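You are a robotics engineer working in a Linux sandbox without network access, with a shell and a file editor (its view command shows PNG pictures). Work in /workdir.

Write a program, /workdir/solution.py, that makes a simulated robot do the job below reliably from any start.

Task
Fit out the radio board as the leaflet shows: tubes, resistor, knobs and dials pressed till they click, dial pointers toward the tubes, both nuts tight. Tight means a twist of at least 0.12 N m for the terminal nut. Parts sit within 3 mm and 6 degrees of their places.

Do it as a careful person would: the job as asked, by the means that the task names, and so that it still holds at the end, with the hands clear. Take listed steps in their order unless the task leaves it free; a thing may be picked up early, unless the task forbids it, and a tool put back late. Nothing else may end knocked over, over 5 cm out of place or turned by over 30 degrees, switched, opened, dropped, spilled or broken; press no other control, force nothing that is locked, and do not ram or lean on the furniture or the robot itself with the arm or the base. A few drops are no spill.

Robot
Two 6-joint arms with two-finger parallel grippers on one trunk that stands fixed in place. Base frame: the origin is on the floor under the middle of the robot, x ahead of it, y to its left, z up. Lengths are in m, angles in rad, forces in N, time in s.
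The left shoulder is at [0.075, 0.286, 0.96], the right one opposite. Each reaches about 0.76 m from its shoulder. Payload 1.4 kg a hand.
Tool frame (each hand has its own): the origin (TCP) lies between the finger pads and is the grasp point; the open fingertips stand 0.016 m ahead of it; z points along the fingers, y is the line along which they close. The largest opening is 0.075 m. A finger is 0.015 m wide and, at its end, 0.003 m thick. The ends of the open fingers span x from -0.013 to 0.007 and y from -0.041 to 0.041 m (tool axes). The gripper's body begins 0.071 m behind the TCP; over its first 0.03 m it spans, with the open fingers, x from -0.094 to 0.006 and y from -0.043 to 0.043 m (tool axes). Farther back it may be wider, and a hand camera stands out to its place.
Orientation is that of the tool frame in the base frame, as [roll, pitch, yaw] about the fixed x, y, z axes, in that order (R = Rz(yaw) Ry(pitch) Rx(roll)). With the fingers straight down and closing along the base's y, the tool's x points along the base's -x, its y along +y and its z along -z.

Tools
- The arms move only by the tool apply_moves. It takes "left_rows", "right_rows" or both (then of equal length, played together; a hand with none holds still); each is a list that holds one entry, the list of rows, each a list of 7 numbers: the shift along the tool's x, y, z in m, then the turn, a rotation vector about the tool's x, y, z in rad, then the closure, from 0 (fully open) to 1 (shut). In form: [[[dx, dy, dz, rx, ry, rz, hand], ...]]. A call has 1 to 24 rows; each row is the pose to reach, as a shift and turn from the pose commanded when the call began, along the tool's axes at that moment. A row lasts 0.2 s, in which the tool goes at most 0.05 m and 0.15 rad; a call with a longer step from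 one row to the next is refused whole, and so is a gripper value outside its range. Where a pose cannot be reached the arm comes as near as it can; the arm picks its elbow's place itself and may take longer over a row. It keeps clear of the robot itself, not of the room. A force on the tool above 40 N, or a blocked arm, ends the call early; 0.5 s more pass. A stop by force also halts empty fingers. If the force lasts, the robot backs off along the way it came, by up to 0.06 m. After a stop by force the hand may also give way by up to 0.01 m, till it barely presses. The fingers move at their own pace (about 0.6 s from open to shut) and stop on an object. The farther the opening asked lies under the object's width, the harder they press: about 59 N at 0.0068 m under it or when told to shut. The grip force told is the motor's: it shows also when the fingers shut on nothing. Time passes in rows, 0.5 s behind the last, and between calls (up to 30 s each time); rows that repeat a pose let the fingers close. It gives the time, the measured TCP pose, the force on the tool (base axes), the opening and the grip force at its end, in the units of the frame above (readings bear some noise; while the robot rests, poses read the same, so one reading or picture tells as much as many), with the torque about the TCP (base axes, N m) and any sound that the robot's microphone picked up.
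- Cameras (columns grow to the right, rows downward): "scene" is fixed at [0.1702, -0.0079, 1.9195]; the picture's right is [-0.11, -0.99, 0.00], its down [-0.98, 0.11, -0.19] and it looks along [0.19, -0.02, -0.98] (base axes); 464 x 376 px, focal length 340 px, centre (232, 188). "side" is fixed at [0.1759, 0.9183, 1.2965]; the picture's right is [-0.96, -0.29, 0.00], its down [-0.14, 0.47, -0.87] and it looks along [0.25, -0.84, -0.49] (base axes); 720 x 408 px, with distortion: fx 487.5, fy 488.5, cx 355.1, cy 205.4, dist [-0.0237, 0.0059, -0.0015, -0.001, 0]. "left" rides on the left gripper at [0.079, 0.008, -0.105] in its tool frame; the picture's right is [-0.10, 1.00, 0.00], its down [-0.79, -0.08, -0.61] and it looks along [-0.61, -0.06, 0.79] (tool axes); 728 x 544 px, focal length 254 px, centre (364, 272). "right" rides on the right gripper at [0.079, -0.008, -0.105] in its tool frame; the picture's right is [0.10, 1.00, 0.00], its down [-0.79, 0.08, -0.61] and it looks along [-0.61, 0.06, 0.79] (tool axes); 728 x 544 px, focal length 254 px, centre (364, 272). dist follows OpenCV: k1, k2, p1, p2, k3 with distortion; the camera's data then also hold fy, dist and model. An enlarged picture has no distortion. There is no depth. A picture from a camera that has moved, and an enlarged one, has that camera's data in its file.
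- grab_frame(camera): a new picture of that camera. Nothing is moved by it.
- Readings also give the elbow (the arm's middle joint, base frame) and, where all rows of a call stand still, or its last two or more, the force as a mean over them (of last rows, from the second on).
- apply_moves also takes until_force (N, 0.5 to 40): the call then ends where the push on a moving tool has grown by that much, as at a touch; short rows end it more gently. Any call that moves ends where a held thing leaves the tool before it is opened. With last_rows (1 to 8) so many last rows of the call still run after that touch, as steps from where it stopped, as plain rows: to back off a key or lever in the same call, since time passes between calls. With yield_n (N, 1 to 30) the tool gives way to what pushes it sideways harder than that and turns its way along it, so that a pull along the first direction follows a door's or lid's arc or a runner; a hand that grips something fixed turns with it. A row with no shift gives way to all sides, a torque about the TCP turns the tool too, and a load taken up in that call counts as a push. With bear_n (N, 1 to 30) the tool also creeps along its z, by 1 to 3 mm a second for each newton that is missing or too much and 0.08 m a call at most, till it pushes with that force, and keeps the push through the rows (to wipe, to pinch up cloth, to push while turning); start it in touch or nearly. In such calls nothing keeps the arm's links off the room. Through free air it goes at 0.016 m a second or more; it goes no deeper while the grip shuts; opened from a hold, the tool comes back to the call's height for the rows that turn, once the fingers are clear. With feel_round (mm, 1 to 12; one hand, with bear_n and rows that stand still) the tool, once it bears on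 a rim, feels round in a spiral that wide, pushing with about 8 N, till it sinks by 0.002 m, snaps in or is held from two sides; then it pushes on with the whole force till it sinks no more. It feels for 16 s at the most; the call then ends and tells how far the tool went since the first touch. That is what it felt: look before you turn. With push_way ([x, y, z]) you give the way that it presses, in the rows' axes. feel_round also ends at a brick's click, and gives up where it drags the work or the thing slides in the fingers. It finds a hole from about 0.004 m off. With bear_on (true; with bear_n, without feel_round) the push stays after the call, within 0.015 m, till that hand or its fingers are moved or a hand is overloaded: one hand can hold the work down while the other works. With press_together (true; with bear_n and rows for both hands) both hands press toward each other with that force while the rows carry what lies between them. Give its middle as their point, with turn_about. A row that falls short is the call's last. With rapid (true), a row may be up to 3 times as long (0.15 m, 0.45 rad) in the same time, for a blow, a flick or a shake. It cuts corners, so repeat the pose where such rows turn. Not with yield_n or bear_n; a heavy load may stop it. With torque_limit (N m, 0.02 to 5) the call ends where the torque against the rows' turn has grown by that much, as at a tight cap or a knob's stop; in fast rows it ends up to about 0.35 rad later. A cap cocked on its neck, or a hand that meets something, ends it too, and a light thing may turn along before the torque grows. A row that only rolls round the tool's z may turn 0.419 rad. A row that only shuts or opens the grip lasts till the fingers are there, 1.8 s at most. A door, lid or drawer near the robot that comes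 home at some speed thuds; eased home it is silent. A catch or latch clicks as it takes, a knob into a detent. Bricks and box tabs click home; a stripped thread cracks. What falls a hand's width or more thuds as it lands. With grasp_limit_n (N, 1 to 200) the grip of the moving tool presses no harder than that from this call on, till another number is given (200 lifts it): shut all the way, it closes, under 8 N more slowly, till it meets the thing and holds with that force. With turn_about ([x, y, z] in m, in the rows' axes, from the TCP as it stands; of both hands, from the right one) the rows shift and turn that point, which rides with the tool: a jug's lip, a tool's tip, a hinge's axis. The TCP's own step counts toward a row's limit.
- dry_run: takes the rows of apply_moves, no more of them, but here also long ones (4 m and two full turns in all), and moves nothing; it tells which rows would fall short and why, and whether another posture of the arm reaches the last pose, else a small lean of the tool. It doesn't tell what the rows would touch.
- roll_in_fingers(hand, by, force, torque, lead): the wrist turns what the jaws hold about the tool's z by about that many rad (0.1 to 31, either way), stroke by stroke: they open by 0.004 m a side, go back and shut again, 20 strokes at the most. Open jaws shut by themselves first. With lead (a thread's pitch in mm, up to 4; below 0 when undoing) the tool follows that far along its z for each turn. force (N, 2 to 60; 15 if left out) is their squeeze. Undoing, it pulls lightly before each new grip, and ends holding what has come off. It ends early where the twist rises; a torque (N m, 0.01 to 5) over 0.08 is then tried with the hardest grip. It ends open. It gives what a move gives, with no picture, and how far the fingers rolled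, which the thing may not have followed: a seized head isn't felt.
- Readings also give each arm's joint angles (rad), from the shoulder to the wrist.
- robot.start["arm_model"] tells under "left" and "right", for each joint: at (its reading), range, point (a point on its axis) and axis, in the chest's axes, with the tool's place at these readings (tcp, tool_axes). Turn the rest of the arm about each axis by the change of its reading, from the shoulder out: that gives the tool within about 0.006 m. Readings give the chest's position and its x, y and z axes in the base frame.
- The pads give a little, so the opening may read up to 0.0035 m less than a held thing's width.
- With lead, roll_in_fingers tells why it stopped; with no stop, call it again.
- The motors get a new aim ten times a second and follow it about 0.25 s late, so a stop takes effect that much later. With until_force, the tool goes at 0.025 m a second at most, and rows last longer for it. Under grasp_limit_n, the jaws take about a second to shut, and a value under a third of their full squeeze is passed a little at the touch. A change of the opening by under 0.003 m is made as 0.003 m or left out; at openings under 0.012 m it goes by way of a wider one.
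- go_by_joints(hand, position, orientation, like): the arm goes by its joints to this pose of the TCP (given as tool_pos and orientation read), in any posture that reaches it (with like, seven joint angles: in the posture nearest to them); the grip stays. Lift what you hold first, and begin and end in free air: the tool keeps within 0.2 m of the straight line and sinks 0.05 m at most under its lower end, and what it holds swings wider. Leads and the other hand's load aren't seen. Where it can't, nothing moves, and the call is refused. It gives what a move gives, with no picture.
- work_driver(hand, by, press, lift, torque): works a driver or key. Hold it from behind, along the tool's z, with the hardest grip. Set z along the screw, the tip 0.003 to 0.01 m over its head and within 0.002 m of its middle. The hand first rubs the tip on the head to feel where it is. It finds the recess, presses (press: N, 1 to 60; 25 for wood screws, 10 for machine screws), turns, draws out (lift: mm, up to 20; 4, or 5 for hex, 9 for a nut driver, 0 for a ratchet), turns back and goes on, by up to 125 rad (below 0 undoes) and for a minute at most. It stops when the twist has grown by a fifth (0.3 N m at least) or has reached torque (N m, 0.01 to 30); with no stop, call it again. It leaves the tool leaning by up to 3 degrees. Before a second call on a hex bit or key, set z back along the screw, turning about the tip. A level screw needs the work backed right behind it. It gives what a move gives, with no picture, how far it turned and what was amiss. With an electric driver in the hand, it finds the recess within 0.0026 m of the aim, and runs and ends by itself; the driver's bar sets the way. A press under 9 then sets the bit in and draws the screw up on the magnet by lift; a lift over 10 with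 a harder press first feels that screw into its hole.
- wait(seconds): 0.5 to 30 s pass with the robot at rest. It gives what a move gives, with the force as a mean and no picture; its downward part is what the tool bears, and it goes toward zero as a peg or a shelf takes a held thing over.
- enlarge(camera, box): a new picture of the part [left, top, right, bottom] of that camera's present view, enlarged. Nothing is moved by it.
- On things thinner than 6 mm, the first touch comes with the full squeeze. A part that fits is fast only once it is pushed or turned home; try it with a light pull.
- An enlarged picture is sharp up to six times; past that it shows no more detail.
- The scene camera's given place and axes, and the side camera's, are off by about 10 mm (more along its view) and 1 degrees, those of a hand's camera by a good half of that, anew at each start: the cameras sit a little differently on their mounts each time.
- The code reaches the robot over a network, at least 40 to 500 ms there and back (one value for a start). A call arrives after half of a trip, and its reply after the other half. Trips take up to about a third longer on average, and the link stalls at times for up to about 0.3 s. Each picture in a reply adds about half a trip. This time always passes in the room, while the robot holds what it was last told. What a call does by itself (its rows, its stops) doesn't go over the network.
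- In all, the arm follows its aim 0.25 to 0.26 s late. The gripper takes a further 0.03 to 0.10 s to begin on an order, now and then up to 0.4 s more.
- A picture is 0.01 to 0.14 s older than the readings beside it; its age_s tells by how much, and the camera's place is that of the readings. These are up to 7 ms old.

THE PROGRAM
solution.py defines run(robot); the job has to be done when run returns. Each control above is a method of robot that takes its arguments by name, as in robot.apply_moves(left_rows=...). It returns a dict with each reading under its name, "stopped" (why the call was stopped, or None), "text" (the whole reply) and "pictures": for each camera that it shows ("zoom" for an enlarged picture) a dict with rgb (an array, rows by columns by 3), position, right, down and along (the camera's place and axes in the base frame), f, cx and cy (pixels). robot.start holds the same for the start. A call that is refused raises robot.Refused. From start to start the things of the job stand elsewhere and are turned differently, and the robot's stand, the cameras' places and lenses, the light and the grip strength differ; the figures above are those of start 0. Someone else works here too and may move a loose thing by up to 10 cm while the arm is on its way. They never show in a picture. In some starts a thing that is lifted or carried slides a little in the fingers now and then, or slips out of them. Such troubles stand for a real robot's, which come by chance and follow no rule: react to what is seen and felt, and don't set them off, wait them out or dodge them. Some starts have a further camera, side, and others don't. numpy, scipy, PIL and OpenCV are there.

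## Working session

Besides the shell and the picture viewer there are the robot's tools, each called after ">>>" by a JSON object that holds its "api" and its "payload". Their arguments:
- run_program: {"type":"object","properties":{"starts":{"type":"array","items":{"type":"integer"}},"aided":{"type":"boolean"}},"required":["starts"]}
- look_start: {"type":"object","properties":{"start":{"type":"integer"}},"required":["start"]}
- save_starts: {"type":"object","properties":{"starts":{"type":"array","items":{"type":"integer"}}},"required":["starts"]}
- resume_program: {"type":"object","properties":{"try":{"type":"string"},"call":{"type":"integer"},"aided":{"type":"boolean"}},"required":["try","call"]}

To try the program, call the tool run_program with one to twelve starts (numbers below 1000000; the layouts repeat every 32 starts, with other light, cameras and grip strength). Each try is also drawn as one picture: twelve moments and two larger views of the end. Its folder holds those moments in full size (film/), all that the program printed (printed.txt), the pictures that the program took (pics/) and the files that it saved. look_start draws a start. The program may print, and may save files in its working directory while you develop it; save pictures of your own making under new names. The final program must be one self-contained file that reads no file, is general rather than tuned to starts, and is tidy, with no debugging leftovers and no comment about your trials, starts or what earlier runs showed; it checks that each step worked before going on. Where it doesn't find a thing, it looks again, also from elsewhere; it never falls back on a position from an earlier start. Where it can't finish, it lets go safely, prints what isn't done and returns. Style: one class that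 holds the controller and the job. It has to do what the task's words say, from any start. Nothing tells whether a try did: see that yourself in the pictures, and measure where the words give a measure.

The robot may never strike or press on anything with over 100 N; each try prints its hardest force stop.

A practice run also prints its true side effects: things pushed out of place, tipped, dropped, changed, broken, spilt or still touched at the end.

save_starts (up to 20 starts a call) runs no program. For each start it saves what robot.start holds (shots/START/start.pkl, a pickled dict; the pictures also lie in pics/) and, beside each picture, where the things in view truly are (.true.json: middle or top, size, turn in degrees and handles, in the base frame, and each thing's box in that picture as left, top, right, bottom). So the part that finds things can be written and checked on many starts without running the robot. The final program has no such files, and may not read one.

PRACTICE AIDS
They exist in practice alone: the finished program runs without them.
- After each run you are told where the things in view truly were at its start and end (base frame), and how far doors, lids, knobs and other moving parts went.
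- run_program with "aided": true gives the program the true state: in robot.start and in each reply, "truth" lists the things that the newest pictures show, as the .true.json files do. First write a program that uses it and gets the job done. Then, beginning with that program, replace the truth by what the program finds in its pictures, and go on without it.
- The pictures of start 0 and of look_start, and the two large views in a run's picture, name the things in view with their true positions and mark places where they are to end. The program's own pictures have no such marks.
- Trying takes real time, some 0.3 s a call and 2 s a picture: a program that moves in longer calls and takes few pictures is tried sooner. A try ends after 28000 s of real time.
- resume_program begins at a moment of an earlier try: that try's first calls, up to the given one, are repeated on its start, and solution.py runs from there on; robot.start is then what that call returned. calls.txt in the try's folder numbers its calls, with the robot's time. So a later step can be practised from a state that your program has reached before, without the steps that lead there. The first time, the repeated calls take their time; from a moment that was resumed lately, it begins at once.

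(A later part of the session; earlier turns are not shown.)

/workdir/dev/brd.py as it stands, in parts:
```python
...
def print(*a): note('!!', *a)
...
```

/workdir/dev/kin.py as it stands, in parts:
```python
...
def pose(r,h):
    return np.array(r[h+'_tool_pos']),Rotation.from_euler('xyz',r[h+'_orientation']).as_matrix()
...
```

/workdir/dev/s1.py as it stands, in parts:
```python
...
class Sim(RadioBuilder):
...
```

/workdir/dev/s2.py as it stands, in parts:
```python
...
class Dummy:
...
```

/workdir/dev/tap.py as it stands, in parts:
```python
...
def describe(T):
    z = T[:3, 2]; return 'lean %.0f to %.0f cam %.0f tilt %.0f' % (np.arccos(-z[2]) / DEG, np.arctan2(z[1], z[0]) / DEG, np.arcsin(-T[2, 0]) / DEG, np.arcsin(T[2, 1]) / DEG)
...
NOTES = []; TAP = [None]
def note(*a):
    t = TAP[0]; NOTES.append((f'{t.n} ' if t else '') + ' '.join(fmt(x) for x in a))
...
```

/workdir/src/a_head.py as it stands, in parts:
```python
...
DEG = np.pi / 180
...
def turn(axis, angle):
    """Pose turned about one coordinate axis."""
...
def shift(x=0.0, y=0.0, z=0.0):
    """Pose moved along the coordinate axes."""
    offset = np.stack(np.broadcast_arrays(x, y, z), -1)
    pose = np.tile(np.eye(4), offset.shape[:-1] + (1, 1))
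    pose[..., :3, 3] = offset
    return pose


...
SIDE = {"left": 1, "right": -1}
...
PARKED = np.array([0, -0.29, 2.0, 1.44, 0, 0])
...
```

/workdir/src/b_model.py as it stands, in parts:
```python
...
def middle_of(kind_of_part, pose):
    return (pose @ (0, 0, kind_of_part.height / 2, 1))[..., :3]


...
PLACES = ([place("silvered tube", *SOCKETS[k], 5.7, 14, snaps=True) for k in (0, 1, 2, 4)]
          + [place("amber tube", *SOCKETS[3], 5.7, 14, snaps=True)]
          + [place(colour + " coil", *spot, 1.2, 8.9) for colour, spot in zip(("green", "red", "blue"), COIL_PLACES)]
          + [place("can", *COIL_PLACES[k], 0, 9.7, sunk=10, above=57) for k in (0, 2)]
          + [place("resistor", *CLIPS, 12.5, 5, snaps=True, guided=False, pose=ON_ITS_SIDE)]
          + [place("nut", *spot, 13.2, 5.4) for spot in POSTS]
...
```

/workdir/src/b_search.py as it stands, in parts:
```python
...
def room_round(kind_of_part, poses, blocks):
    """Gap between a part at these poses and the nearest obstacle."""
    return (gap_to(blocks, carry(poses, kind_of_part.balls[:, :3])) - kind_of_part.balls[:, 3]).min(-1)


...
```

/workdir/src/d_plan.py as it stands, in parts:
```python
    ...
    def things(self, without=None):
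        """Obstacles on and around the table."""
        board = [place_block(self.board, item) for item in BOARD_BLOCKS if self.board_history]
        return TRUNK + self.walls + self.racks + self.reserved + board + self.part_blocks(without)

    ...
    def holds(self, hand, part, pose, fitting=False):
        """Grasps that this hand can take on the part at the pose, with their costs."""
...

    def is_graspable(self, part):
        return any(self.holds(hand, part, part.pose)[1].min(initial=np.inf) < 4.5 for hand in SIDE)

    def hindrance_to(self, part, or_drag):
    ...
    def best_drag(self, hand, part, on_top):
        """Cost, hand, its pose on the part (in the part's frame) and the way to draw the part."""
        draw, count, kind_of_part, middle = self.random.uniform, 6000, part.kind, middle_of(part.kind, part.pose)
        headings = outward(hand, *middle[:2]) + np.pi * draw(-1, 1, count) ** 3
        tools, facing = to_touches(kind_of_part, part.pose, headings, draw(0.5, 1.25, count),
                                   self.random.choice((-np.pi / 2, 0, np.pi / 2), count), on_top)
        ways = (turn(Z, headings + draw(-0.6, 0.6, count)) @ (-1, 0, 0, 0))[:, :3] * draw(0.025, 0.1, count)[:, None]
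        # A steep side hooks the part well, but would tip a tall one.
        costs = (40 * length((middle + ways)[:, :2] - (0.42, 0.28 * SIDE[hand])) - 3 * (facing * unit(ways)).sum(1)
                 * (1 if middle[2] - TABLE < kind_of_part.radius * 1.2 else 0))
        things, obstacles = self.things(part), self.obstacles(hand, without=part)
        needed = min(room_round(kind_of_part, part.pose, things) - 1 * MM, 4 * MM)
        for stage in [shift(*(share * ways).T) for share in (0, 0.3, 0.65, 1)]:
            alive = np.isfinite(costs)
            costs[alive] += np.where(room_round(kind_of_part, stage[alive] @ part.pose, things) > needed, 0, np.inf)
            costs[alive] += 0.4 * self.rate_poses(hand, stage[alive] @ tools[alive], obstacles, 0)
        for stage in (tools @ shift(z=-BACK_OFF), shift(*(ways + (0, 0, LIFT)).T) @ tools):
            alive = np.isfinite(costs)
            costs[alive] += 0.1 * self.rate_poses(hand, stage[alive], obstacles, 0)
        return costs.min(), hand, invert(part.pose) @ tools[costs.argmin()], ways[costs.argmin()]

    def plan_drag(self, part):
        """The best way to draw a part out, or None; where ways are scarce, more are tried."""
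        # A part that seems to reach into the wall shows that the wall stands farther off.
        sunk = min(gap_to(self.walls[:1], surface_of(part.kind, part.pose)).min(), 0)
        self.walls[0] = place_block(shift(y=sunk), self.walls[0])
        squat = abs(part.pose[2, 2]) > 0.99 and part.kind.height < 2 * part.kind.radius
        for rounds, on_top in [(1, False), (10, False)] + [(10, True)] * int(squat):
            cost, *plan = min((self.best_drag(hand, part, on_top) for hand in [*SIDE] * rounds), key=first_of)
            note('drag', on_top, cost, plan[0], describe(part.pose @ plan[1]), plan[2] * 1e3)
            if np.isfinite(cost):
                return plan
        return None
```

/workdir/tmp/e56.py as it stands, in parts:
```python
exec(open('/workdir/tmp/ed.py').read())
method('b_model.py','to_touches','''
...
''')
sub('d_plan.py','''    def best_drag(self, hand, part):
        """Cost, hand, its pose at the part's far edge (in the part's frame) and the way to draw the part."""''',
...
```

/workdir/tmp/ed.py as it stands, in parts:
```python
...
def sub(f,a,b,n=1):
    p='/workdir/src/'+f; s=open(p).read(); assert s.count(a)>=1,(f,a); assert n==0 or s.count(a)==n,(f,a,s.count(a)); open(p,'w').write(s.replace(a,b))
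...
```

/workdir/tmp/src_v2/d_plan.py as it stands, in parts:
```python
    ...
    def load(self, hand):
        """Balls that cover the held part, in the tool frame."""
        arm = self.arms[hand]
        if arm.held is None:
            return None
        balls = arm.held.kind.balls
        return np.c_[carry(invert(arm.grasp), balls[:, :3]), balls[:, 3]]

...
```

```bash
cd /workdir && grep -n "def \|^[A-Z_]* =" src/b_model.py | cut -c1-150 && sed -n '/^def to_touches/,/^def [a-z_]*(/p' src/b_model.py && sed -n '/^def room_round/,/^def [a-z_]*(/p' src/b_model.py && sed -n '/^def surface_of/,/^def [a-z_]*(/p' src/b_model.py && sed -n '/^class Sim/,/^def sim/p' dev/s1.py; grep -n "^MAP\|^NEAREST\|^FARTHEST" src/*.py
```

```text
5:MAHOGANY = (0.55, 0.42, 0.38)
8:SHINY = (np.nan,) * 3
11:def turned(*outline):
19:def outer_radius(solid, heights):
24:def is_hidden(solid, points, eye):
29:def solid_edges(solid, eye, backdrop, spacing=2 * MM):
61:def outline_edges(corners, contrast, count=3):
69:def carry_edges(pose, edges):
74:TABLE = 0.74
75:BOARD_TOP = 0.0243
76:SOCKETS = [(x, 64) for x in (-140, -70, 0, 70, 140)]
77:COIL_PLACES = [(-105, 0), (0, 0), (105, 0)]
78:SHAFTS = [(-113, -70), (113, -70), (-50, -62), (50, -62)]
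79:POSTS = [(-168, -4), (-168, -66)]
80:CLIPS = (159.7, -35.8)
81:SOCKET = turned((22.8, 0, BLACK), (22.8, 3.3, BLACK), (21.6, 4.5, BLACK), (18.7, 4.5, SHINY), (18.7, 19.7, CREAM),
83:SOCKET_SPAN = 37.4 * MM
84:SHAFT = turned((8.3, 0, SHINY), (8.3, 2.6, WHITE), (7.8, 3.3, WHITE), (3, 3.3, BRASS), (3, 12.9, BRASS), (1.7, 14.4, BRASS),
86:POST = turned((8.9, 0, BLACK), (8.9, 6.5, BLACK), (8, 7.5, BLACK), (2.8, 7.5, BRASS), (2.8, 17, BRASS), (1.9, 18.6, BRASS),
88:COIL_BASE = {colour: turned((20.7, 0, CREAM), (20.8, 7.5, CREAM), (19.2, 9.7, CREAM), (18.2, 9.7, colour),
90:PIN_HOLE = turned((4, 9.7, CREAM), (2.5, 9.7, BLACK), (0, 9.7, BLACK))
91:FIXTURES = ([(SOCKET, x, y) for x, y in SOCKETS] + [(SHAFT, x, y) for x, y in SHAFTS] + [(POST, x, y) for x, y in POSTS]
94:PRINT = np.subtract(MAHOGANY, WHITE)
95:POINTER_MARK = outline_edges([(0, 24.2, 0), (4, 32.8, 0), (-4, 32.8, 0)], PRINT)
96:TICK_MARK = outline_edges([(0.4, 26.5, 0), (0.4, 30, 0), (-0.4, 30, 0), (-0.4, 26.5, 0)], PRINT, 1)
97:MARKS = np.vstack([carry_edges(shift(x * MM, -62 * MM) @ turn(Z, 15 * DEG * k), TICK_MARK if k else POINTER_MARK)
101:def board_edges(eye):
106:def to_view(picture):
116:def project(view, points):
122:def eye_in(view, pose):
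126:def sample(image, pixels):
131:def blur(image, sigma):
135:def sample_smoothly(view, pixels, sigma):
142:def hide(view, points):
150:def find_edges(view, edges, pose, reach):
178:def fit_edges(views, edges_for, pose, information, reaches, slack=0.0):
206:TRIALS = np.random.default_rng(0).normal(size=(24, 6)) * np.linspace(0, 1, 24)[:, None] ** 0.3
209:def certainty(*spreads):
215:CELL = 2.5 * MM
217:MAP = np.stack([MAP_X, MAP_Y, np.full_like(MAP_X, TABLE)], -1)
220:def map_pixels(view, height):
224:def match(terms_at, yaws, allowed, count):
240:def spot_board(view):
255:def search_board(view, guesses):
270:def tool_pose(hand, angles, errors):
276:def foot_pose(hand, errors):
280:def camera_mount(hand, errors):
284:NO_ERRORS = np.zeros(24)
287:def block(pose, half_x, half_y, bottom, top, radius=0.0):
292:def distance_to(obstacles, points):
311:FINGER_BALLS = np.array([
315:HAND_BALLS = np.array(
318:LINK_BALLS = {3: np.array([(0, 0, 0, 42), (-55, 0, 74, 38), (-55, 0, 35, 32)]) * MM,
322:def hand_balls(width):
327:def place_block(pose, item):
331:def peg(x, y, radius, top, bottom=0):
335:CLIP_BLOCKS = [block(shift((CLIPS[0] + x) * MM, (CLIPS[1] + y) * MM), 2.9 * MM, half * MM, 0, top * MM)
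337:BOARD_BLOCKS = ([block(shift(), 0.19, 0.1, -BOARD_TOP, 0)] + CLIP_BLOCKS
344:def kind(name, solid, bands, grip, looks, rests, tilts, extras=(), marks=np.zeros((0, 9)), period=0.0):
359:def lying(middle, radius, tilt=90):
364:def laid(kind_of_part, tilt):
376:def tube(name, colour, tints):
384:def coil(name, colour):
392:PIN = turned((1.35, 0, SHINY), (2, 1.1, SHINY), (2, 8.5, SHINY))
393:DIAL_MARKS = np.vstack([
397:KINDS = {k.name: k for k in (
417:def telling_edges(kind_of_part, eye):
425:def part_edges(kind_of_part, eye):
429:def find_spin(view, kind_of_part, pose):
444:END_FOR_END = shift(z=65 * MM) @ turn(X, np.pi)
447:def is_reversed(view, coil_kind, pose):
459:PAD = np.array([(1, 0, 5 * MM), (0, 1, 15 * MM), (0, -1, 8 * MM), (-1, 0, 12 * MM), (-0.65, 0.76, 15.5 * MM)])
462:def to_grasps(kind_of_part, values):
475:def surface_of(kind_of_part, pose):
481:def to_touches(kind_of_part, pose, headings, leans, rolls, on_top):
501:def jaws(kind_of_part, gap):
506:def corners_of(kind_of_part, pose, margin=0.0):
511:def middle_of(kind_of_part, pose):
515:def blocks_of(kind_of_part, pose):
519:def square_round(point, half):
523:def fit_part(view, kind_of_part, pose, information, reaches, slack=0.0):
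529:def reframe(information, pose):
536:def resting(kind_of_part, pose, across, up, tilt, yaw):
541:def block_points(item):
548:def settle_spin(kind_of_part, pose, like):
553:def place(name, x, y, z, entry, snaps=False, guided=True, sunk=2, above=0, pose=shift()):
565:ON_ITS_SIDE = turn(Y, np.pi / 2) @ shift(z=-KINDS["resistor"].height / 2)
566:PLACES = ([place("silvered tube", *SOCKETS[k], 5.7, 14, snaps=True) for k in (0, 1, 2, 4)]
577:AIMS = np.array(grid(np.linspace(-3, 3, 13), np.linspace(-1.5, 1.5, 7), (0,))).T * MM
578:CHANCES = np.exp(-0.5 * length(AIMS / (1.6 * MM, 0.7 * MM, 1)) ** 2)
580:SPINS = np.array([0, 5, -5, 9, -9, 2, 13, -13]) * DEG
582:PUSHES = ((0, 0, -13), (0, 0, -19), (0, 0, -25), (4, 0, -25), (0, 4, -25), (-4, 0, -25), (0, -4, -25), (0, 0, -31))
585:TRUNK = ([block(shift(-0.1, 0), 0.268, 0.5, 0.82, 0.893), block(shift(-0.1, 0), 0.24, 0.5, 0, 0.893)]
588:BOARD_OUTLOOKS = ((0.36, 0.08, -0.2, 0.12), (0.45, 0.06, -0.45, 0.4), (0.45, 0.16, -0.3, 0.3), (0.28, 0.14, -0.3, 0),
590:OUTLOOKS = ((0.28, 0.14, -0.3, 0), (0.45, 0.06, -0.45, 0.4), (0.53, 0.26, -0.1, 0.42), (0.48, 0.32, 0.7, 0.3),
592:WIDE = (110, 0, 618, 380)
595:def outlook_pose(hand, x, y, heading, lean):
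599:def centred(grasp):
def to_touches(kind_of_part, pose, headings, leans, rolls, on_top):
    """Tool poses that lay the shut fingertips on a part, and the way that their touching side faces.

    They lie with a flat side on its far edge, or else with their ends on its top.
    """
    tools = pointing(headings, leans, rolls)
    across = np.c_[np.cos(rolls), -np.sin(rolls), 0 * rolls]
    facing = (tools[:, :3, :3] @ unit(across + abs(across[:, 1:2]) * (0, 0, 0.19))[..., None])[..., 0]
    if on_top:
        touches, spots = middle_of(kind_of_part, pose) + (0, 0, kind_of_part.height / 2), across * (6, 3, 0) + (0, 0, 16)
    else:
        surface = surface_of(kind_of_part, pose)
        depth = facing @ surface.T
        weights = np.exp((depth.min(1, keepdims=True) - depth) / (0.2 * MM))
        touches = weights @ surface / weights.sum(1, keepdims=True) - 2 * MM * facing
        spots = across * (6, 4, 0) + (0, 0, 11)
    tools[:, :3, 3] = touches - (tools[:, :3, :3] @ spots[..., None])[..., 0] * MM
    return tools, facing


def jaws(kind_of_part, gap):
def surface_of(kind_of_part, pose):
    radius, height = np.repeat(kind_of_part.solid.nodes, 36, 0).T
    angle = np.arange(len(radius)) * 10 * DEG
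    return carry(pose, np.c_[radius * np.cos(angle), radius * np.sin(angle), height])


def to_touches(kind_of_part, pose, headings, leans, rolls, on_top):
class Sim(RadioBuilder):
    def angles(s,h): return s.arms[h].target if hasattr(s,'arms') and h in s.arms else PARKED
    def play(s,h,path,force=FREE):
        a=s.arms[h]; path=np.array(path); assert not np.isnan(path).any(); a.target=path[-1]
        s.reply=dict(s.reply); s.reply[h+'_width']=a.width; s.reply[h+'_gripper_force']=0; s.reply[h+'_wrist_force']=0
    def ease_in(s,h,pose,on): s.arms[h].target=s.line(h,pose,pose)[-1]; s.line(h,pose,on)
    def grip(s,h,w):
        s.arms[h].width=w; r=w or jaws(s.cur.kind,0); s.reply[h+'_width']=r; return r
    def look(s,h,points=None,box=None): return SimpleNamespace(hand=h,angles=s.arms[h].target,pose=s.camera(h))
    def hide_hand(s,v): return v
    def locate(s,p):
        if p.pose is None:
            T=s.left; t=np.arccos(T[2,2].clip(-1,1)); t=max(x for x in p.kind.tilts[:,0] if x<t+1e-3); pl=shift(*mid(p.kind,T)[:2],TABLE)@turn(Z,np.arctan2(T[1,2],T[0,2]))
            p.pose=pl@laid(p.kind,t)@turn(Z,1.0)
        s.cur=p; v=s.view_of(corners_of(p.kind,p.pose,.02),(24 if p.kind.extras else 55)*DEG,(.16,.4),[]); r=v.pose[:3,3]-mid(p.kind,p.pose); note('view',v.hand,length(r),np.arcsin(unit(r)[2])/DEG)
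    def watch_table(s,p=None):
        if p: p.pose=s.left if getattr(s,'keep',None) is None else s.keep
    def inspect(s): s.keep=s.cur.pose
    def overview(s): pass
    def refit(s,v,k,pose): return SimpleNamespace(pose=pose,share=1)
    def see_held(s,h,around=None): s.reply[h+'_width']=jaws(s.arms[h].held.kind,0)
    def measure(s,h,seat):
        T=invert(s.board)@s.tool(h)@invert(s.arms[h].grasp); return shift(z=-min((T-seat)[2,3],.02))@T if s.leaning else T
    leaning=False
    def leave(s,h,p): s.left=p.pose; super().leave(h,p)
    def see_pins(s,h):
        q=s.posture_to_show(h); s.travel(h,q); note('show',q)
    def bear(s,h,f,steps=3): s.leaning=f[2]<0
    def press(s,h): return True
    def see_seated(s,p,h=None,e=0): return shift(),p.pose
    def tighten(s,part):
        h,G=s.plan_strokes(part); part.pose=s.board@part.place.seat; s.grip(h,jaws(part.kind,.004)); s.travel(h,s.solve(h,shift(z=LIFT)@part.pose@G[len(G)//2])); part.pose=shift(z=-THREAD)@part.pose; s.arms[h].target=s.solve(h,shift(z=LIFT)@part.pose@G[-3]); len(G)<14 and print('   strokes',h,len(G),describe(part.pose@G[len(G)//2]))
    def drag(s,p,*k): a=mid(p.kind,p.pose); super().drag(p,*k); print('   drag',p.kind.name,a[:2],'->',mid(p.kind,p.pose)[:2],[n for n in NOTES if n.startswith('drag')][-1])
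    def set_down(s,h,st=None): p=s.arms[h].held; a=mid(p.kind,s.tool(h)@invert(s.arms[h].grasp)); super().set_down(h,st); print('   down',p.kind.name,h,a[:2],'->',mid(p.kind,s.left)[:2],[n for n in NOTES if n.startswith('down')][-1])
def sim(i):
src/b_model.py:216:MAP_X, MAP_Y = np.meshgrid(np.arange(0.12, 0.88, CELL), np.arange(-0.72, 0.72, CELL), indexing="ij")
src/b_model.py:217:MAP = np.stack([MAP_X, MAP_Y, np.full_like(MAP_X, TABLE)], -1)
src/b_model.py:584:NEAREST, FARTHEST, BOARD_DRAG = 0.25, 0.615, 12.0
```

```bash
cd /workdir && cat > tmp/ck.py <<'E'
exec(open('/workdir/dev/s2.py').read().split("if __name__")[0])
def fromck(path):
    st=pickle.load(open(path,'rb')); st.pop('n'); st.pop('lens')
    b=Sim(Dummy()); b.__dict__.update(st)
    for p,pl in zip(b.parts,PLACES): p.kind,p.place=pl.kind,pl
    for h in SIDE: b.arms[h].target=PARKED
    return b
E
cat > tmp/t1.py <<'E'
exec(open('/workdir/tmp/ck.py').read())
b=fromck('/workdir/runs/041_start213/ck_549.pkl')
for r in b.racks+b.walls: print(r if not hasattr(r,'__dict__') else r.__dict__)
p=b.parts[3]; print(p.pose, middle_of(p.kind,p.pose))
m0=middle_of(p.kind,p.pose); P0=p.pose.copy()
for y in np.arange(0.18,0.56,0.05):
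    row=[]
    for x in (0.56,0.6,0.64,0.68,0.72,0.76):
        s=''
        for rot in (0,45,90,135):
            p.pose=shift(x,y,m0[2])@turn(Z,rot*DEG)@shift(*-m0)@P0
            if room_round(p.kind,p.pose,b.things(p))<0: s+='  x'; continue
            c=b.holds('left',p,p.pose)[1].min(initial=99); s+='%3.0f'%c
        row.append(s)
    print('%.2f'%y,' |'.join(row),flush=True)
E
time OMP_NUM_THREADS=1 python tmp/t1.py
```

```text
(array([[ 1.  ,  0.  ,  0.  , -0.62],
       [ 0.  ,  1.  ,  0.  , -0.34],
       [ 0.  ,  0.  ,  1.  , -0.75],
       [ 0.  ,  0.  ,  0.  ,  1.  ]]), array([0.06, 0.1 , 0.01]), 0.0)
(array([[ 1.  ,  0.05,  0.  , -0.62],
       [-0.05,  1.  ,  0.  ,  0.37],
       [ 0.  ,  0.  ,  1.  , -0.74],
       [ 0.  ,  0.  ,  0.  ,  1.  ]]), array([0.03, 0.09, 0.01]), 0.0)
(array([[ 1.  ,  0.  ,  0.  , -0.4 ],
       [ 0.  ,  1.  ,  0.  ,  0.31],
       [ 0.  ,  0.  ,  1.  , -0.75],
       [ 0.  ,  0.  ,  0.  ,  1.  ]]), array([0.02, 0.03, 0.01]), 0.0)
(array([[-0.02, -1.  ,  0.  , -1.02],
       [ 1.  , -0.02,  0.  , -0.61],
       [ 0.  ,  0.  ,  1.  , -1.24],
       [ 0.  ,  0.  ,  0.  ,  1.  ]]), array([0.5, 1. , 0.5]), 0.0)
(array([[ 0.86, -0.06, -0.5 , -0.5 ],
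       [ 0.07,  1.  ,  0.  , -0.02],
       [ 0.5 , -0.03,  0.87, -1.18],
       [ 0.  ,  0.  ,  0.  ,  1.  ]]), array([0.2 , 0.21, 0.15]), 0.0)
[[-0.01  0.99 -0.17  0.79]
 [-0.07 -0.17 -0.98  0.32]
 [-1.    0.    0.07  0.76]
 [ 0.    0.    0.    1.  ]] [0.78 0.28 0.76]
0.18   x  x  x  x |  x  x  x  x |  x  x  x  x |  2  1  x  x | 99  2 99  3 | 99  x  x 99
0.23   x  x  x  x |  x  x  x  x |  x  x  x  x |  x  x  x  x |  2  2  x  3 | 99 99 99 99
0.28   x  x  x  x |  x  x  x  x |  x  x  x  x |  x  x  x  x |  2  2  x  x | 99 99 99 99
0.33   x  x  x  x |  x  x  x  x |  x  x  x  x |  x  x  x  x |  2  2  x  x | 99 99 99 99
0.38   x  x  x  x |  x  x  x  x |  x  x  x  x |  x  x  x  x |  2  2  x  x | 99 99 99 99
0.43   x  x  x  x |  x  x  x  x |  x  x  x  x |  x  x  x  x |  4  3  x  x | 99 99 99 99
0.48   x  x  0  0 |  x  x  0  0 |  x  x  1  0 |  x  1  1  1 |  4 99  2 99 | 99 99 99 99
0.53   0  0  0  0 |  1  0  0  1 |  1  1  0  1 |  3  2  1  1 | 99 99  4  7 | 99 99 99 99
real	0m26.013s
user	0m24.433s
sys	0m1.084s
```

```bash
cd /workdir && cp -r src tmp/src_v12 && cat > tmp/e1.py <<'E'
exec(open('/workdir/tmp/ed.py').read())
sub('d_plan.py','''    def is_graspable(self, part):
        return any(self.holds(hand, part, part.pose)[1].min(initial=np.inf) < 4.5 for hand in SIDE)
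''','''    def is_graspable(self, part, moved_by=(0, 0, 0)):
        pose = shift(*moved_by) @ part.pose
        return any(self.holds(hand, part, pose)[1].min(initial=np.inf) < 4.5 for hand in SIDE)
''')
sub('d_plan.py','''            cost, *plan = min((self.best_drag(hand, part, on_top) for hand in [*SIDE] * rounds), key=first_of)
            note('drag', on_top, cost, plan[0], describe(part.pose @ plan[1]), plan[2] * 1e3)
            if np.isfinite(cost):
                return plan
''','''            cost, hand, touch, way = min((self.best_drag(hand, part, on_top) for hand in [*SIDE] * rounds), key=first_of)
            note('drag', on_top, cost, hand, describe(part.pose @ touch), way * 1e3)
            if np.isfinite(cost):
                # The whole way may lead past the spots where a grasp reaches it.
                shares = [share for share in np.linspace(1, 0.4, 7) if self.is_graspable(part, share * way)]
                note('shares', shares)
                return hand, touch, way * np.mean(shares[:2] or 1)
''')
sub('d_plan.py','''        # A steep side hooks the part well, but would tip a tall one.
''','''        # A steep side hooks the part well, but would tip a tall one.
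''')
E
python tmp/e1.py && cat dev/lib2.py | head -20 && cat > tmp/t2.py <<'E'
exec(open('/workdir/tmp/ck.py').read())
b=fromck('/workdir/runs/041_start213/ck_549.pkl')
p=b.parts[3]; m0=middle_of(p.kind,p.pose); P0=p.pose.copy()
for x,y in ((.784,.276),(.771,.27),(.757,.275),(.743,.27),(.735,.28),(.705,.276)):
    p.pose=shift(x,y,m0[2])@shift(*-m0)@P0
    NOTES.clear(); pl=b.plan_drag(p); print(x,y,b.is_graspable(p),pl and pl[2]*1e3,NOTES[-2:],flush=True)
for x in np.arange(.70,.755,.005):
    p.pose=shift(x,.275,m0[2])@shift(*-m0)@P0
    h=b.holds('left',p,p.pose); print('%.3f'%x,len(h[1]),h[1].min(initial=99), len(h[1]) and describe(p.pose@h[0][h[1].argmin()]))
E
time OMP_NUM_THREADS=1 python tmp/t2.py
```

```text
import glob
exec(''.join(open(f).read() for f in sorted(glob.glob('/workdir/src/[a-y]_*.py')))); exec(open('/workdir/dev/tap.py').read())
def qof(r,h):
    q,m=r[h+'_joint angles'],-SIDE[h]; return np.array([m*q[0],q[1],q[3],q[4],m*(q[5]-np.pi/2),m*q[6]])
def told(r,h):
    T=shift(*r[h+'_tool_pos']); T[:3,:3]=Rotation.from_euler('xyz',r[h+'_orientation']).as_matrix(); return T
def commands(D):
    cmd={}
    for e in D['log']:
        r,kw=e['reply'],e['kw']
        if e['name']=='go_by_joints':
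            T=shift(*kw['position']); T[:3,:3]=Rotation.from_euler('xyz',kw['orientation']).as_matrix(); cmd[kw['hand']]=T
        if e['name']=='apply_moves':
            h='left' if 'left_rows' in kw else 'right'
            rows=cmd[h]@to_pose(np.array(kw[h+'_rows'][0])[:,:6]); cmd[h]=rows[-1]
            yield e,h,rows
def loadlog(n): return pickle.load(open(f'/workdir/runs/{n}/log.pkl','rb'))
import json,sys
from PIL import Image
sys.path.insert(0,'/workdir')
0.784 0.276 False [-58.93  -9.51   0.  ] ['drag False 10.74 left lean 61 to 9 cam 0 tilt -61 [-78.6 -12.7 0.0]', 'shares (0.80 0.70)']
0.771 0.27 False [-74.78 -53.66   0.  ] ['drag False 10.35 left lean 53 to 5 cam 0 tilt -53 [-78.7 -56.5 0.0]', 'shares (1.00 0.90 0.80 0.70 0.60 0.50)']
0.757 0.275 False [-38.48  -4.75   0.  ] ['drag False 10.21 left lean 54 to -7 cam 0 tilt -54 [-51.3 -6.3 0.0]', 'shares (0.80 0.70 0.60 0.40)']
0.743 0.27 False [-25.7   -3.82   0.  ] ['drag False 9.91 left lean 45 to -1 cam 0 tilt -45 [-39.5 -5.9 0.0]', 'shares (0.70 0.60 0.50 0.40)']
0.735 0.28 True [-18.33   1.33   0.  ] ['drag False 9.92 left lean 48 to -1 cam 0 tilt -48 [-28.2 2.0 0.0]', 'shares (0.70 0.60 0.50 0.40)']
0.705 0.276 False None ['drag False inf left lean 30 to 2 cam 0 tilt -30 [-87.1 34.4 0.0]', 'drag False inf left lean 61 to -152 cam 61 tilt -0 [25.9 13.2 0.0]']
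0.700 0 99.0 0
0.705 0 99.0 0
0.710 0 99.0 0
0.715 79 4.3804521479362295 lean 34 to 14 cam 10 tilt -32
0.720 785 2.158731868056291 lean 35 to -3 cam -2 tilt 35
0.725 514 1.9142448090973558 lean 36 to -6 cam -0 tilt 36
0.730 265 2.8352633097822206 lean 35 to -6 cam -0 tilt 35
0.735 327 3.6396993776302047 lean 36 to -7 cam 0 tilt 36
0.740 113 5.272625906218123 lean 37 to -21 cam 7 tilt 36
0.745 0 99.0 0
0.750 0 99.0 0
0.755 0 99.0 0
real	0m23.859s
user	0m23.010s
sys	0m0.780s
```

```bash
cd /workdir && cat src/b_model.py | sed -n '1,330p'
```

```text
# Colours are square roots of RGB. Shiny surfaces take any colour, so they have none.
BLACK, WHITE, CREAM = (0.25, 0.25, 0.25), (0.95, 0.92, 0.88), (0.9, 0.85, 0.72)
MAHOGANY = (0.55, 0.42, 0.38)
BRASS, AMBER, COPPER, YELLOW = (0.72, 0.58, 0.3), (0.82, 0.56, 0.25), (0.75, 0.45, 0.28), (0.95, 0.8, 0.3)
GREEN, RED, BLUE = (0.42, 0.65, 0.42), (0.8, 0.38, 0.36), (0.42, 0.52, 0.78)
SHINY = (np.nan,) * 3


def turned(*outline):
    """Solid of revolution from nodes (radius mm, height mm, colour up to the next node)."""
    outline = outline if outline[0][1] == outline[1][1] else ((0, *outline[0][1:]), *outline)
    nodes = np.array([node[:2] for node in outline]) * MM
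    return SimpleNamespace(nodes=nodes, colours=np.array([node[2] for node in outline[:-1]]),
                           radius=nodes[:, 0].max(), height=nodes[:, 1].max())


def outer_radius(solid, heights):
    rising = solid.nodes[:solid.nodes[:, 1].argmax() + 1]
    return np.interp(heights, rising[:, 1], rising[:, 0], left=0, right=0)


def is_hidden(solid, points, eye):
    sight = points[:, None] + unit(eye - points)[:, None] * np.geomspace(0.002, 0.08, 14)[:, None]
    return (length(sight[..., :2]) < outer_radius(solid, sight[..., 2]) - 0.3 * MM).any(1)


def solid_edges(solid, eye, backdrop, spacing=2 * MM):
    """Visible edges of a turned solid as rows of point, tangent and contrast (right minus left)."""
    nodes, colours = solid.nodes, solid.colours
    slopes = np.diff(nodes, axis=0)
    normals = unit(slopes[:, ::-1] * (1, -1))
    distance, bearing = np.hypot(eye[0], eye[1]), np.arctan2(eye[1], eye[0])
    rows = [np.zeros((0, 9))]
    for k in range(1, len(slopes)):
        radius, height = nodes[k]
        angle = np.linspace(0, 2 * np.pi, max(8, int(2 * np.pi * radius / spacing)), endpoint=False)
        below, above = normals[k - 1:k + 1] @ [distance * np.cos(angle - bearing) - radius,
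                                               np.full_like(angle, eye[2] - height)] > 0
        convex = slopes[k - 1, 0] * slopes[k, 1] > slopes[k - 1, 1] * slopes[k, 0]
        painted = not np.array_equal(colours[k - 1], colours[k], equal_nan=True)
        contrast = np.where(below[:, None], colours[k - 1], backdrop) - np.where(above[:, None], colours[k], backdrop)
        tangent = np.c_[-np.sin(angle), np.cos(angle), 0 * angle]
        ring = np.c_[radius * np.cos(angle), radius * np.sin(angle), height + 0 * angle, tangent, contrast]
        rows.append(ring[(below & above & painted) | ((below != above) & convex)])
    for k in np.flatnonzero(normals[:, 0] > 0.1):
        cosine = normals[k] @ (nodes[k] - (0, eye[2])) / (normals[k, 0] * distance + 1e-12)
        count = round(length(slopes[k]) / spacing)
        if abs(cosine) < 1 and count:
            radius, height = (nodes[k] + (np.arange(count)[:, None] + 0.5) / count * slopes[k]).T
            for side in (-1, 1):
                angle = bearing + side * np.arccos(cosine)
                out = np.array([np.cos(angle), np.sin(angle)])
                shared = np.r_[side * unit(np.r_[slopes[k, 0] * out, slopes[k, 1]]), backdrop - colours[k]]
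                rows.append(np.c_[radius[:, None] * out, height, np.tile(shared, (count, 1))])
    edges = np.vstack(rows)
    return edges[~is_hidden(solid, edges[:, :3], eye)]


def outline_edges(corners, contrast, count=3):
    """Edges of a flat mark whose corners (mm) run counter-clockwise; contrast is outside minus inside."""
    corners = np.array(corners, float) * MM
    sides = np.roll(corners, -1, 0) - corners
    return np.array([np.r_[corner + side * share, unit(side), contrast] for corner, side in zip(corners, sides)
                     for share in np.linspace(0, 1, count + 2)[1:-1] if length(side) > 2 * MM])


def carry_edges(pose, edges):
    return np.c_[carry(pose, edges[:, :3]), edges[:, 3:6] @ pose[:3, :3].T, edges[:, 6:]]


# The board. Its frame lies in the middle of its top, x along it, y toward the tubes.
TABLE = 0.74
BOARD_TOP = 0.0243
SOCKETS = [(x, 64) for x in (-140, -70, 0, 70, 140)]
COIL_PLACES = [(-105, 0), (0, 0), (105, 0)]
SHAFTS = [(-113, -70), (113, -70), (-50, -62), (50, -62)]
POSTS = [(-168, -4), (-168, -66)]
CLIPS = (159.7, -35.8)
SOCKET = turned((22.8, 0, BLACK), (22.8, 3.3, BLACK), (21.6, 4.5, BLACK), (18.7, 4.5, SHINY), (18.7, 19.7, CREAM),
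                (15.3, 19.7, BLACK), (15.3, 4, BLACK))
SOCKET_SPAN = 37.4 * MM
SHAFT = turned((8.3, 0, SHINY), (8.3, 2.6, WHITE), (7.8, 3.3, WHITE), (3, 3.3, BRASS), (3, 12.9, BRASS), (1.7, 14.4, BRASS),
               (0, 14.4, BRASS))
POST = turned((8.9, 0, BLACK), (8.9, 6.5, BLACK), (8, 7.5, BLACK), (2.8, 7.5, BRASS), (2.8, 17, BRASS), (1.9, 18.6, BRASS),
              (0, 18.6, BRASS))
COIL_BASE = {colour: turned((20.7, 0, CREAM), (20.8, 7.5, CREAM), (19.2, 9.7, CREAM), (18.2, 9.7, colour),
                            (13.5, 9.7, CREAM), (0, 9.7, CREAM)) for colour in (GREEN, RED, BLUE)}
PIN_HOLE = turned((4, 9.7, CREAM), (2.5, 9.7, BLACK), (0, 9.7, BLACK))
FIXTURES = ([(SOCKET, x, y) for x, y in SOCKETS] + [(SHAFT, x, y) for x, y in SHAFTS] + [(POST, x, y) for x, y in POSTS]
            + [(COIL_BASE[colour], x, y) for colour, (x, y) in zip((GREEN, RED, BLUE), COIL_PLACES)]
            + [(PIN_HOLE, x + pin, y) for x, y in COIL_PLACES for pin in (-8, 8)])
PRINT = np.subtract(MAHOGANY, WHITE)
POINTER_MARK = outline_edges([(0, 24.2, 0), (4, 32.8, 0), (-4, 32.8, 0)], PRINT)
TICK_MARK = outline_edges([(0.4, 26.5, 0), (0.4, 30, 0), (-0.4, 30, 0), (-0.4, 26.5, 0)], PRINT, 1)
MARKS = np.vstack([carry_edges(shift(x * MM, -62 * MM) @ turn(Z, 15 * DEG * k), TICK_MARK if k else POINTER_MARK)
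                   for x in (-50, 50) for k in range(-5, 6)])


def board_edges(eye):
    return np.vstack([MARKS] + [carry_edges(shift(x * MM, y * MM), solid_edges(
        solid, eye - (x * MM, y * MM, 0), MAHOGANY, 4 * MM)) for solid, x, y in FIXTURES])


def to_view(picture):
    """A picture's colours, its camera as told and a mask of the pixels that may be used."""
    pose = shift(*picture["position"])
    pose[:3, :3] = Rotation.from_matrix(np.array([picture[key] for key in ("right", "down", "along")]).T).as_matrix()
    clear = np.zeros(picture["rgb"].shape[:2], np.uint8)
    clear[3:-3, 3:-3] = 255
    return SimpleNamespace(pose=pose, focal=picture["f"], centre=np.array([picture["cx"], picture["cy"]]), clear=clear,
                           image=np.sqrt(picture["rgb"].astype(np.float32) / 255 + 0.01))


def project(view, points):
    """Picture coordinates of points; those behind the camera land far outside."""
    local = (points - view.pose[:3, 3]) @ view.pose[:3, :3]
    return local[..., :2] / np.maximum(local[..., 2:], 1e-4) * view.focal + view.centre - 0.5


def eye_in(view, pose):
    return (invert(pose) @ view.pose[:, 3])[:3]


def sample(image, pixels):
    pixels = np.clip(pixels, -9, 9999).astype(np.float32)
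    return cv2.remap(image, pixels[..., 0], pixels[..., 1], cv2.INTER_LINEAR)


def blur(image, sigma):
    return cv2.GaussianBlur(image, (0, 0), sigma)


def sample_smoothly(view, pixels, sigma):
    """Colours at these pixels, with the image around them smoothed by so many pixels."""
    inside = np.clip(pixels.reshape(-1, 2), 0, np.subtract(view.clear.shape[::-1], 1))
    (left, top), (right, bottom) = np.int32([np.maximum(inside.min(0) - 3 * sigma, 0), inside.max(0) + 3 * sigma + 2])
    return sample(blur(view.image[top:bottom, left:right], sigma), pixels - (left, top))


def hide(view, points):
    """Mark what the hull of these points covers in the view as not to be used."""
    if ((points - view.pose[:3, 3]) @ view.pose[:3, 2]).min() > 0.005:
        hull = cv2.convexHull(np.clip(project(view, points), -2e4, 2e4).astype(np.int32))
        cv2.fillConvexPoly(view.clear, hull, 0)
        cv2.polylines(view.clear, [hull], True, 0, int(view.focal / 40))


def find_edges(view, edges, pose, reach):
    """Look across each edge for steps in colour; rows of gradient, noise, three offsets and their strengths."""
    rays = edges[:, :3] - eye_in(view, pose)
    across = unit(np.cross(rays, edges[:, 3:6]))
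    middle = project(view, carry(pose, edges[:, :3]))
    stride = (project(view, carry(pose, edges[:, :3] + across * 1e-4)) - middle) * 1e4
    usable = sample(view.clear, middle[None])[0] == 255 if len(edges) else np.zeros(0, bool)
    if not usable.any():
        return np.zeros((0, 13))
    edges, across, middle, stride = edges[usable], across[usable], middle[usable], stride[usable]
    pixel = 1 / length(stride)
    reach = np.maximum(reach, 1.5 * pixel)
    step = np.maximum(reach / 12, 0.5 * pixel)
    offsets = step[:, None] * np.arange(-18, 19)
    profile = sample_smoothly(view, middle[:, None] + offsets[..., None] * stride[:, None], max(np.median(step / pixel), 0.7))
    change = (profile[:, 4:] - profile[:, :-4]) * max(0.6 / profile.mean(), 1)
    expected = (change * unit(np.nan_to_num(edges[:, None, 6:]))).sum(-1)
    response = np.where(np.isnan(edges[:, 6:7]), length(change), expected)
    before, here, after = response[:, :-2], response[:, 1:-1], response[:, 2:]
    bend = np.minimum(before + after - 2 * here, -1e-9)
    offsets = offsets[:, 3:-3] + step[:, None] * np.clip(0.5 * (before - after) / bend, -1, 1)
    strength = np.maximum(here, 0) ** 2 * ((here >= before) & (here > after) & (abs(offsets) < 1.3 * reach[:, None]))
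    strength = strength / (strength + 0.05 ** 2 + 0.15 * strength.sum(1, keepdims=True)) * 1.2
    best = np.arange(len(edges))[:, None], np.argsort(-strength, 1)[:, :3]
    noise = np.hypot(np.hypot(0.15 * MM, 0.4 * pixel), 0.4 * step)
    return np.c_[across, np.cross(edges[:, :3], across), noise, offsets[best], strength[best]]


def fit_edges(views, edges_for, pose, information, reaches, slack=0.0):
    """Move a model onto its edges in the views, held near the first pose by the prior information.

    Many trial moves are refined side by side. Gives the best one's pose, the share
    of its edges that were found, their number, the number sought and what they tell.
    """
    first = pose
    for reach in np.multiply(reaches, MM):
        found = np.vstack([find_edges(view, edges_for(eye_in(view, pose)), pose, reach) for view in views])
        gradient, noise, offsets, strengths = found[:, :6], np.hypot(found[:, 6], slack), found[:, 7:10], found[:, 10:]
        products = (gradient[:, :, None] * gradient[:, None]).reshape(-1, 36)
        moved = to_step(invert(first) @ pose)
        spread = np.linalg.inv(information + gradient.T @ gradient / (len(found) + 1) / (0.3 * reach) ** 2)
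        steps = TRIALS @ np.linalg.cholesky(spread).T
        for share in (0.4, 0.25, 0.15, 0.1, 0.1, 0.1):
            misses = (offsets - (steps @ gradient.T)[..., None]) / np.maximum(share * reach, 1.5 * noise)[:, None]
            agreement = strengths / (1 + misses ** 2) ** 2
            weights = agreement / (2 * noise[:, None]) ** 2
            told = (weights.sum(-1) @ products).reshape(-1, 6, 6)
            pull = (weights * offsets).sum(-1) @ gradient - information @ moved
            steps = np.linalg.solve(told + information, pull[..., None])[..., 0]
        counts = (strengths * np.exp(-0.5 * misses ** 2)).max(-1).sum(-1)
        best = np.argmax(counts - 2 * (((moved + steps) @ information) * (moved + steps)).sum(-1))
        pose = pose @ to_pose(steps[best])
    return SimpleNamespace(pose=pose, share=counts[best] / max(len(found), 10), count=counts[best], sought=len(found),
                           information=told[best])


TRIALS = np.random.default_rng(0).normal(size=(24, 6)) * np.linspace(0, 1, 24)[:, None] ** 0.3


def certainty(*spreads):
    """Information matrix from the spreads of three shifts (mm) and three turns (degrees)."""
    return np.diag(1 / (np.array(spreads) * np.repeat([MM, DEG], 3)) ** 2)


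# Maps of the table seen from above: rows run along x, columns along y.
CELL = 2.5 * MM
MAP_X, MAP_Y = np.meshgrid(np.arange(0.12, 0.88, CELL), np.arange(-0.72, 0.72, CELL), indexing="ij")
MAP = np.stack([MAP_X, MAP_Y, np.full_like(MAP_X, TABLE)], -1)


def map_pixels(view, height):
    return project(view, MAP + (0, 0, height - TABLE))


def match(terms_at, yaws, allowed, count):
    """Scores and poses on the table, best first, at which maps are high at given offsets (map, x, y)."""
    best, turns = np.zeros(MAP_X.shape), np.zeros(MAP_X.shape)
    for yaw in yaws:
        terms = terms_at(yaw)
        offsets = np.round(carry(turn(Z, yaw), np.array([(x, y, 0) for _, x, y in terms])) / CELL).astype(int)
        score = sum(np.roll(term[0], -offset[:2], (0, 1)) for term, offset in zip(terms, offsets)) / len(terms)
        turns[score > best], best = yaw, np.maximum(best, score)
    best, matches = best * allowed, []
    for _ in range(count):
        at = np.unravel_index(best.argmax(), best.shape)
        matches.append((best[at], shift(*MAP[at]) @ turn(Z, turns[at])))
        best[length(MAP - MAP[at]) < 0.025] = 0
    return matches


def spot_board(view):
    """Likely board poses, best first: where dark sockets, pale coil bases and washers lie in their pattern."""
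    grey = np.log(view.image.mean(-1))
    patterns = []
    for places, radius, height, sign in ((SOCKETS, 15, 14, -1), (COIL_PLACES, 20, 10, 1), (SHAFTS, 8, 3, 1)):
        pixels = map_pixels(view, TABLE + BOARD_TOP + height * MM)
        above, cells = sample(grey, pixels), radius * MM / CELL
        blob = sign * (blur(above, 0.5 * cells) - blur(above, 1.1 * cells))
        slope = np.hypot(*np.gradient(blur(above, 0.8 * cells))) * cells
        evidence = np.clip((blob - slope) / 0.06, 0, 1) * (sample(view.clear, pixels) == 255)
        patterns += [(blur(cv2.dilate(evidence, np.ones((5, 5))), 1.5), x * MM, y * MM) for x, y in places]
    in_reach = (MAP_X < 0.68) & (abs(MAP_Y) < 0.35)
    return [shift(z=BOARD_TOP) @ pose for _, pose in match(lambda _: patterns, np.arange(0, 360, 2) * DEG, in_reach, 4)]


def search_board(view, guesses):
    """Fit the board from rough guesses, shaking them a little until one fit is convincing."""
    shakes = np.random.default_rng(0).normal(size=(8, 6)) * np.repeat([4 * MM, 2.5 * DEG], 3) * (1, 1, 2, 1, 1, 0.3)
    best = None
    for shake in [np.zeros(6), *shakes]:
        for guess in guesses:
            fit = fit_edges([view], board_edges, guess @ to_pose(shake), certainty(15, 15, 15, 3, 3, 3),
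                            (9, 7, 5, 4, 3, 2, 1.5, 1))
            if best is None or fit.count > best.count:
                best = fit
            if best.share > 0.48 and best.count > 60:
                return best
    return best if best.share > 0.38 and best.count > 60 else None


def tool_pose(hand, angles, errors):
    """True tool pose of an arm with these errors at these motor angles."""
    bent = angles + errors[:6] + errors[6:12] * weight_torques(angles)
    return foot_pose(hand, errors) @ chain(bent)[-1]


def foot_pose(hand, errors):
    return shift(0.06, 0.3 * SIDE[hand], 0.96) @ to_pose(errors[12:18])


def camera_mount(hand, errors):
    return MOUNT[hand] @ to_pose(errors[18:24])


NO_ERRORS = np.zeros(24)


def block(pose, half_x, half_y, bottom, top, radius=0.0):
    """Obstacle: an upright box in the pose's frame, widened by a radius; a cylinder where the box is thin."""
    return invert(pose @ shift(z=(bottom + top) / 2)), np.array([half_x, half_y, (top - bottom) / 2]), radius


def distance_to(obstacles, points):
    """Distance from each point to the table or the nearest obstacle; those far from it are left out."""
    flat = points.reshape(-1, 3)
    columns, nearest = np.ascontiguousarray(flat.T, np.float32), flat[:, 2] - TABLE
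    for inverse, half, radius in obstacles:
        centre = -inverse[:3, 3] @ inverse[:3, :3]
        reach = half @ abs(inverse[:3, :3]) + radius + 0.05
        near = np.flatnonzero(columns[2] < np.float32(centre[2] + reach[2]))
        for axis in (Y, X):
            near = near[abs(columns[axis, near] - centre[axis]) < reach[axis]]
        if len(near):
            x, y, z = abs(inverse[:3, :3] @ columns[:, near] + inverse[:3, 3:]) - half[:, None]
            side = np.hypot(np.maximum(x, 0), np.maximum(y, 0)) + np.minimum(np.maximum(x, y), 0) - radius
            outside = np.hypot(np.maximum(side, 0), np.maximum(z, 0))
            nearest[near] = np.minimum(nearest[near], outside + np.minimum(np.maximum(side, z), 0))
    return nearest.reshape(points.shape[:-1])


# Balls that cover a finger (x, z, radius) and the rest of the hand (x, y, z, radius).
FINGER_BALLS = np.array([
    (4.5, 14.5, 1.6), (-5.5, 14.5, 1.6), (4, 8, 2.2), (-12, 7, 2.2), (3, 0, 3), (-7, 0, 3), (-19, 0, 3), (2, -9, 4),
    (-12, -11, 4), (-28, -9, 4), (1, -20, 5.5), (-19, -23, 6), (-38, -19, 5), (-1, -33, 8), (-30, -36, 8),
    (-52, -31, 6), (-4, -51, 11), (-25, -52, 11), (-48, -50, 11), (-70, -48, 10), (-91, -55, 10)]) * MM
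HAND_BALLS = np.array(
    [(x, y, -75, 18) for x in (-80, -44, -8) for y in (-32, 0, 32)] + [(-44, 0, z, 34) for z in (-105, -135, -166)]
    + [(-84, 0, -100, 18), (0, 0, -113, 12), (28, 0, -114, 12), (56, 0, -115, 14), (88, 0, -117, 23)]) * MM
LINK_BALLS = {3: np.array([(0, 0, 0, 42), (-55, 0, 74, 38), (-55, 0, 35, 32)]) * MM,
              2: np.array([(-60, 0, 185, 34), (-60, 0, 125, 34)]) * MM}


def hand_balls(width):
    x, z, radius = FINGER_BALLS.T
    return np.vstack([np.c_[x, side * (width / 2 + radius), z, radius] for side in (-1, 1)] + [HAND_BALLS])


def place_block(pose, item):
    return item[0] @ invert(pose), item[1], item[2]
```

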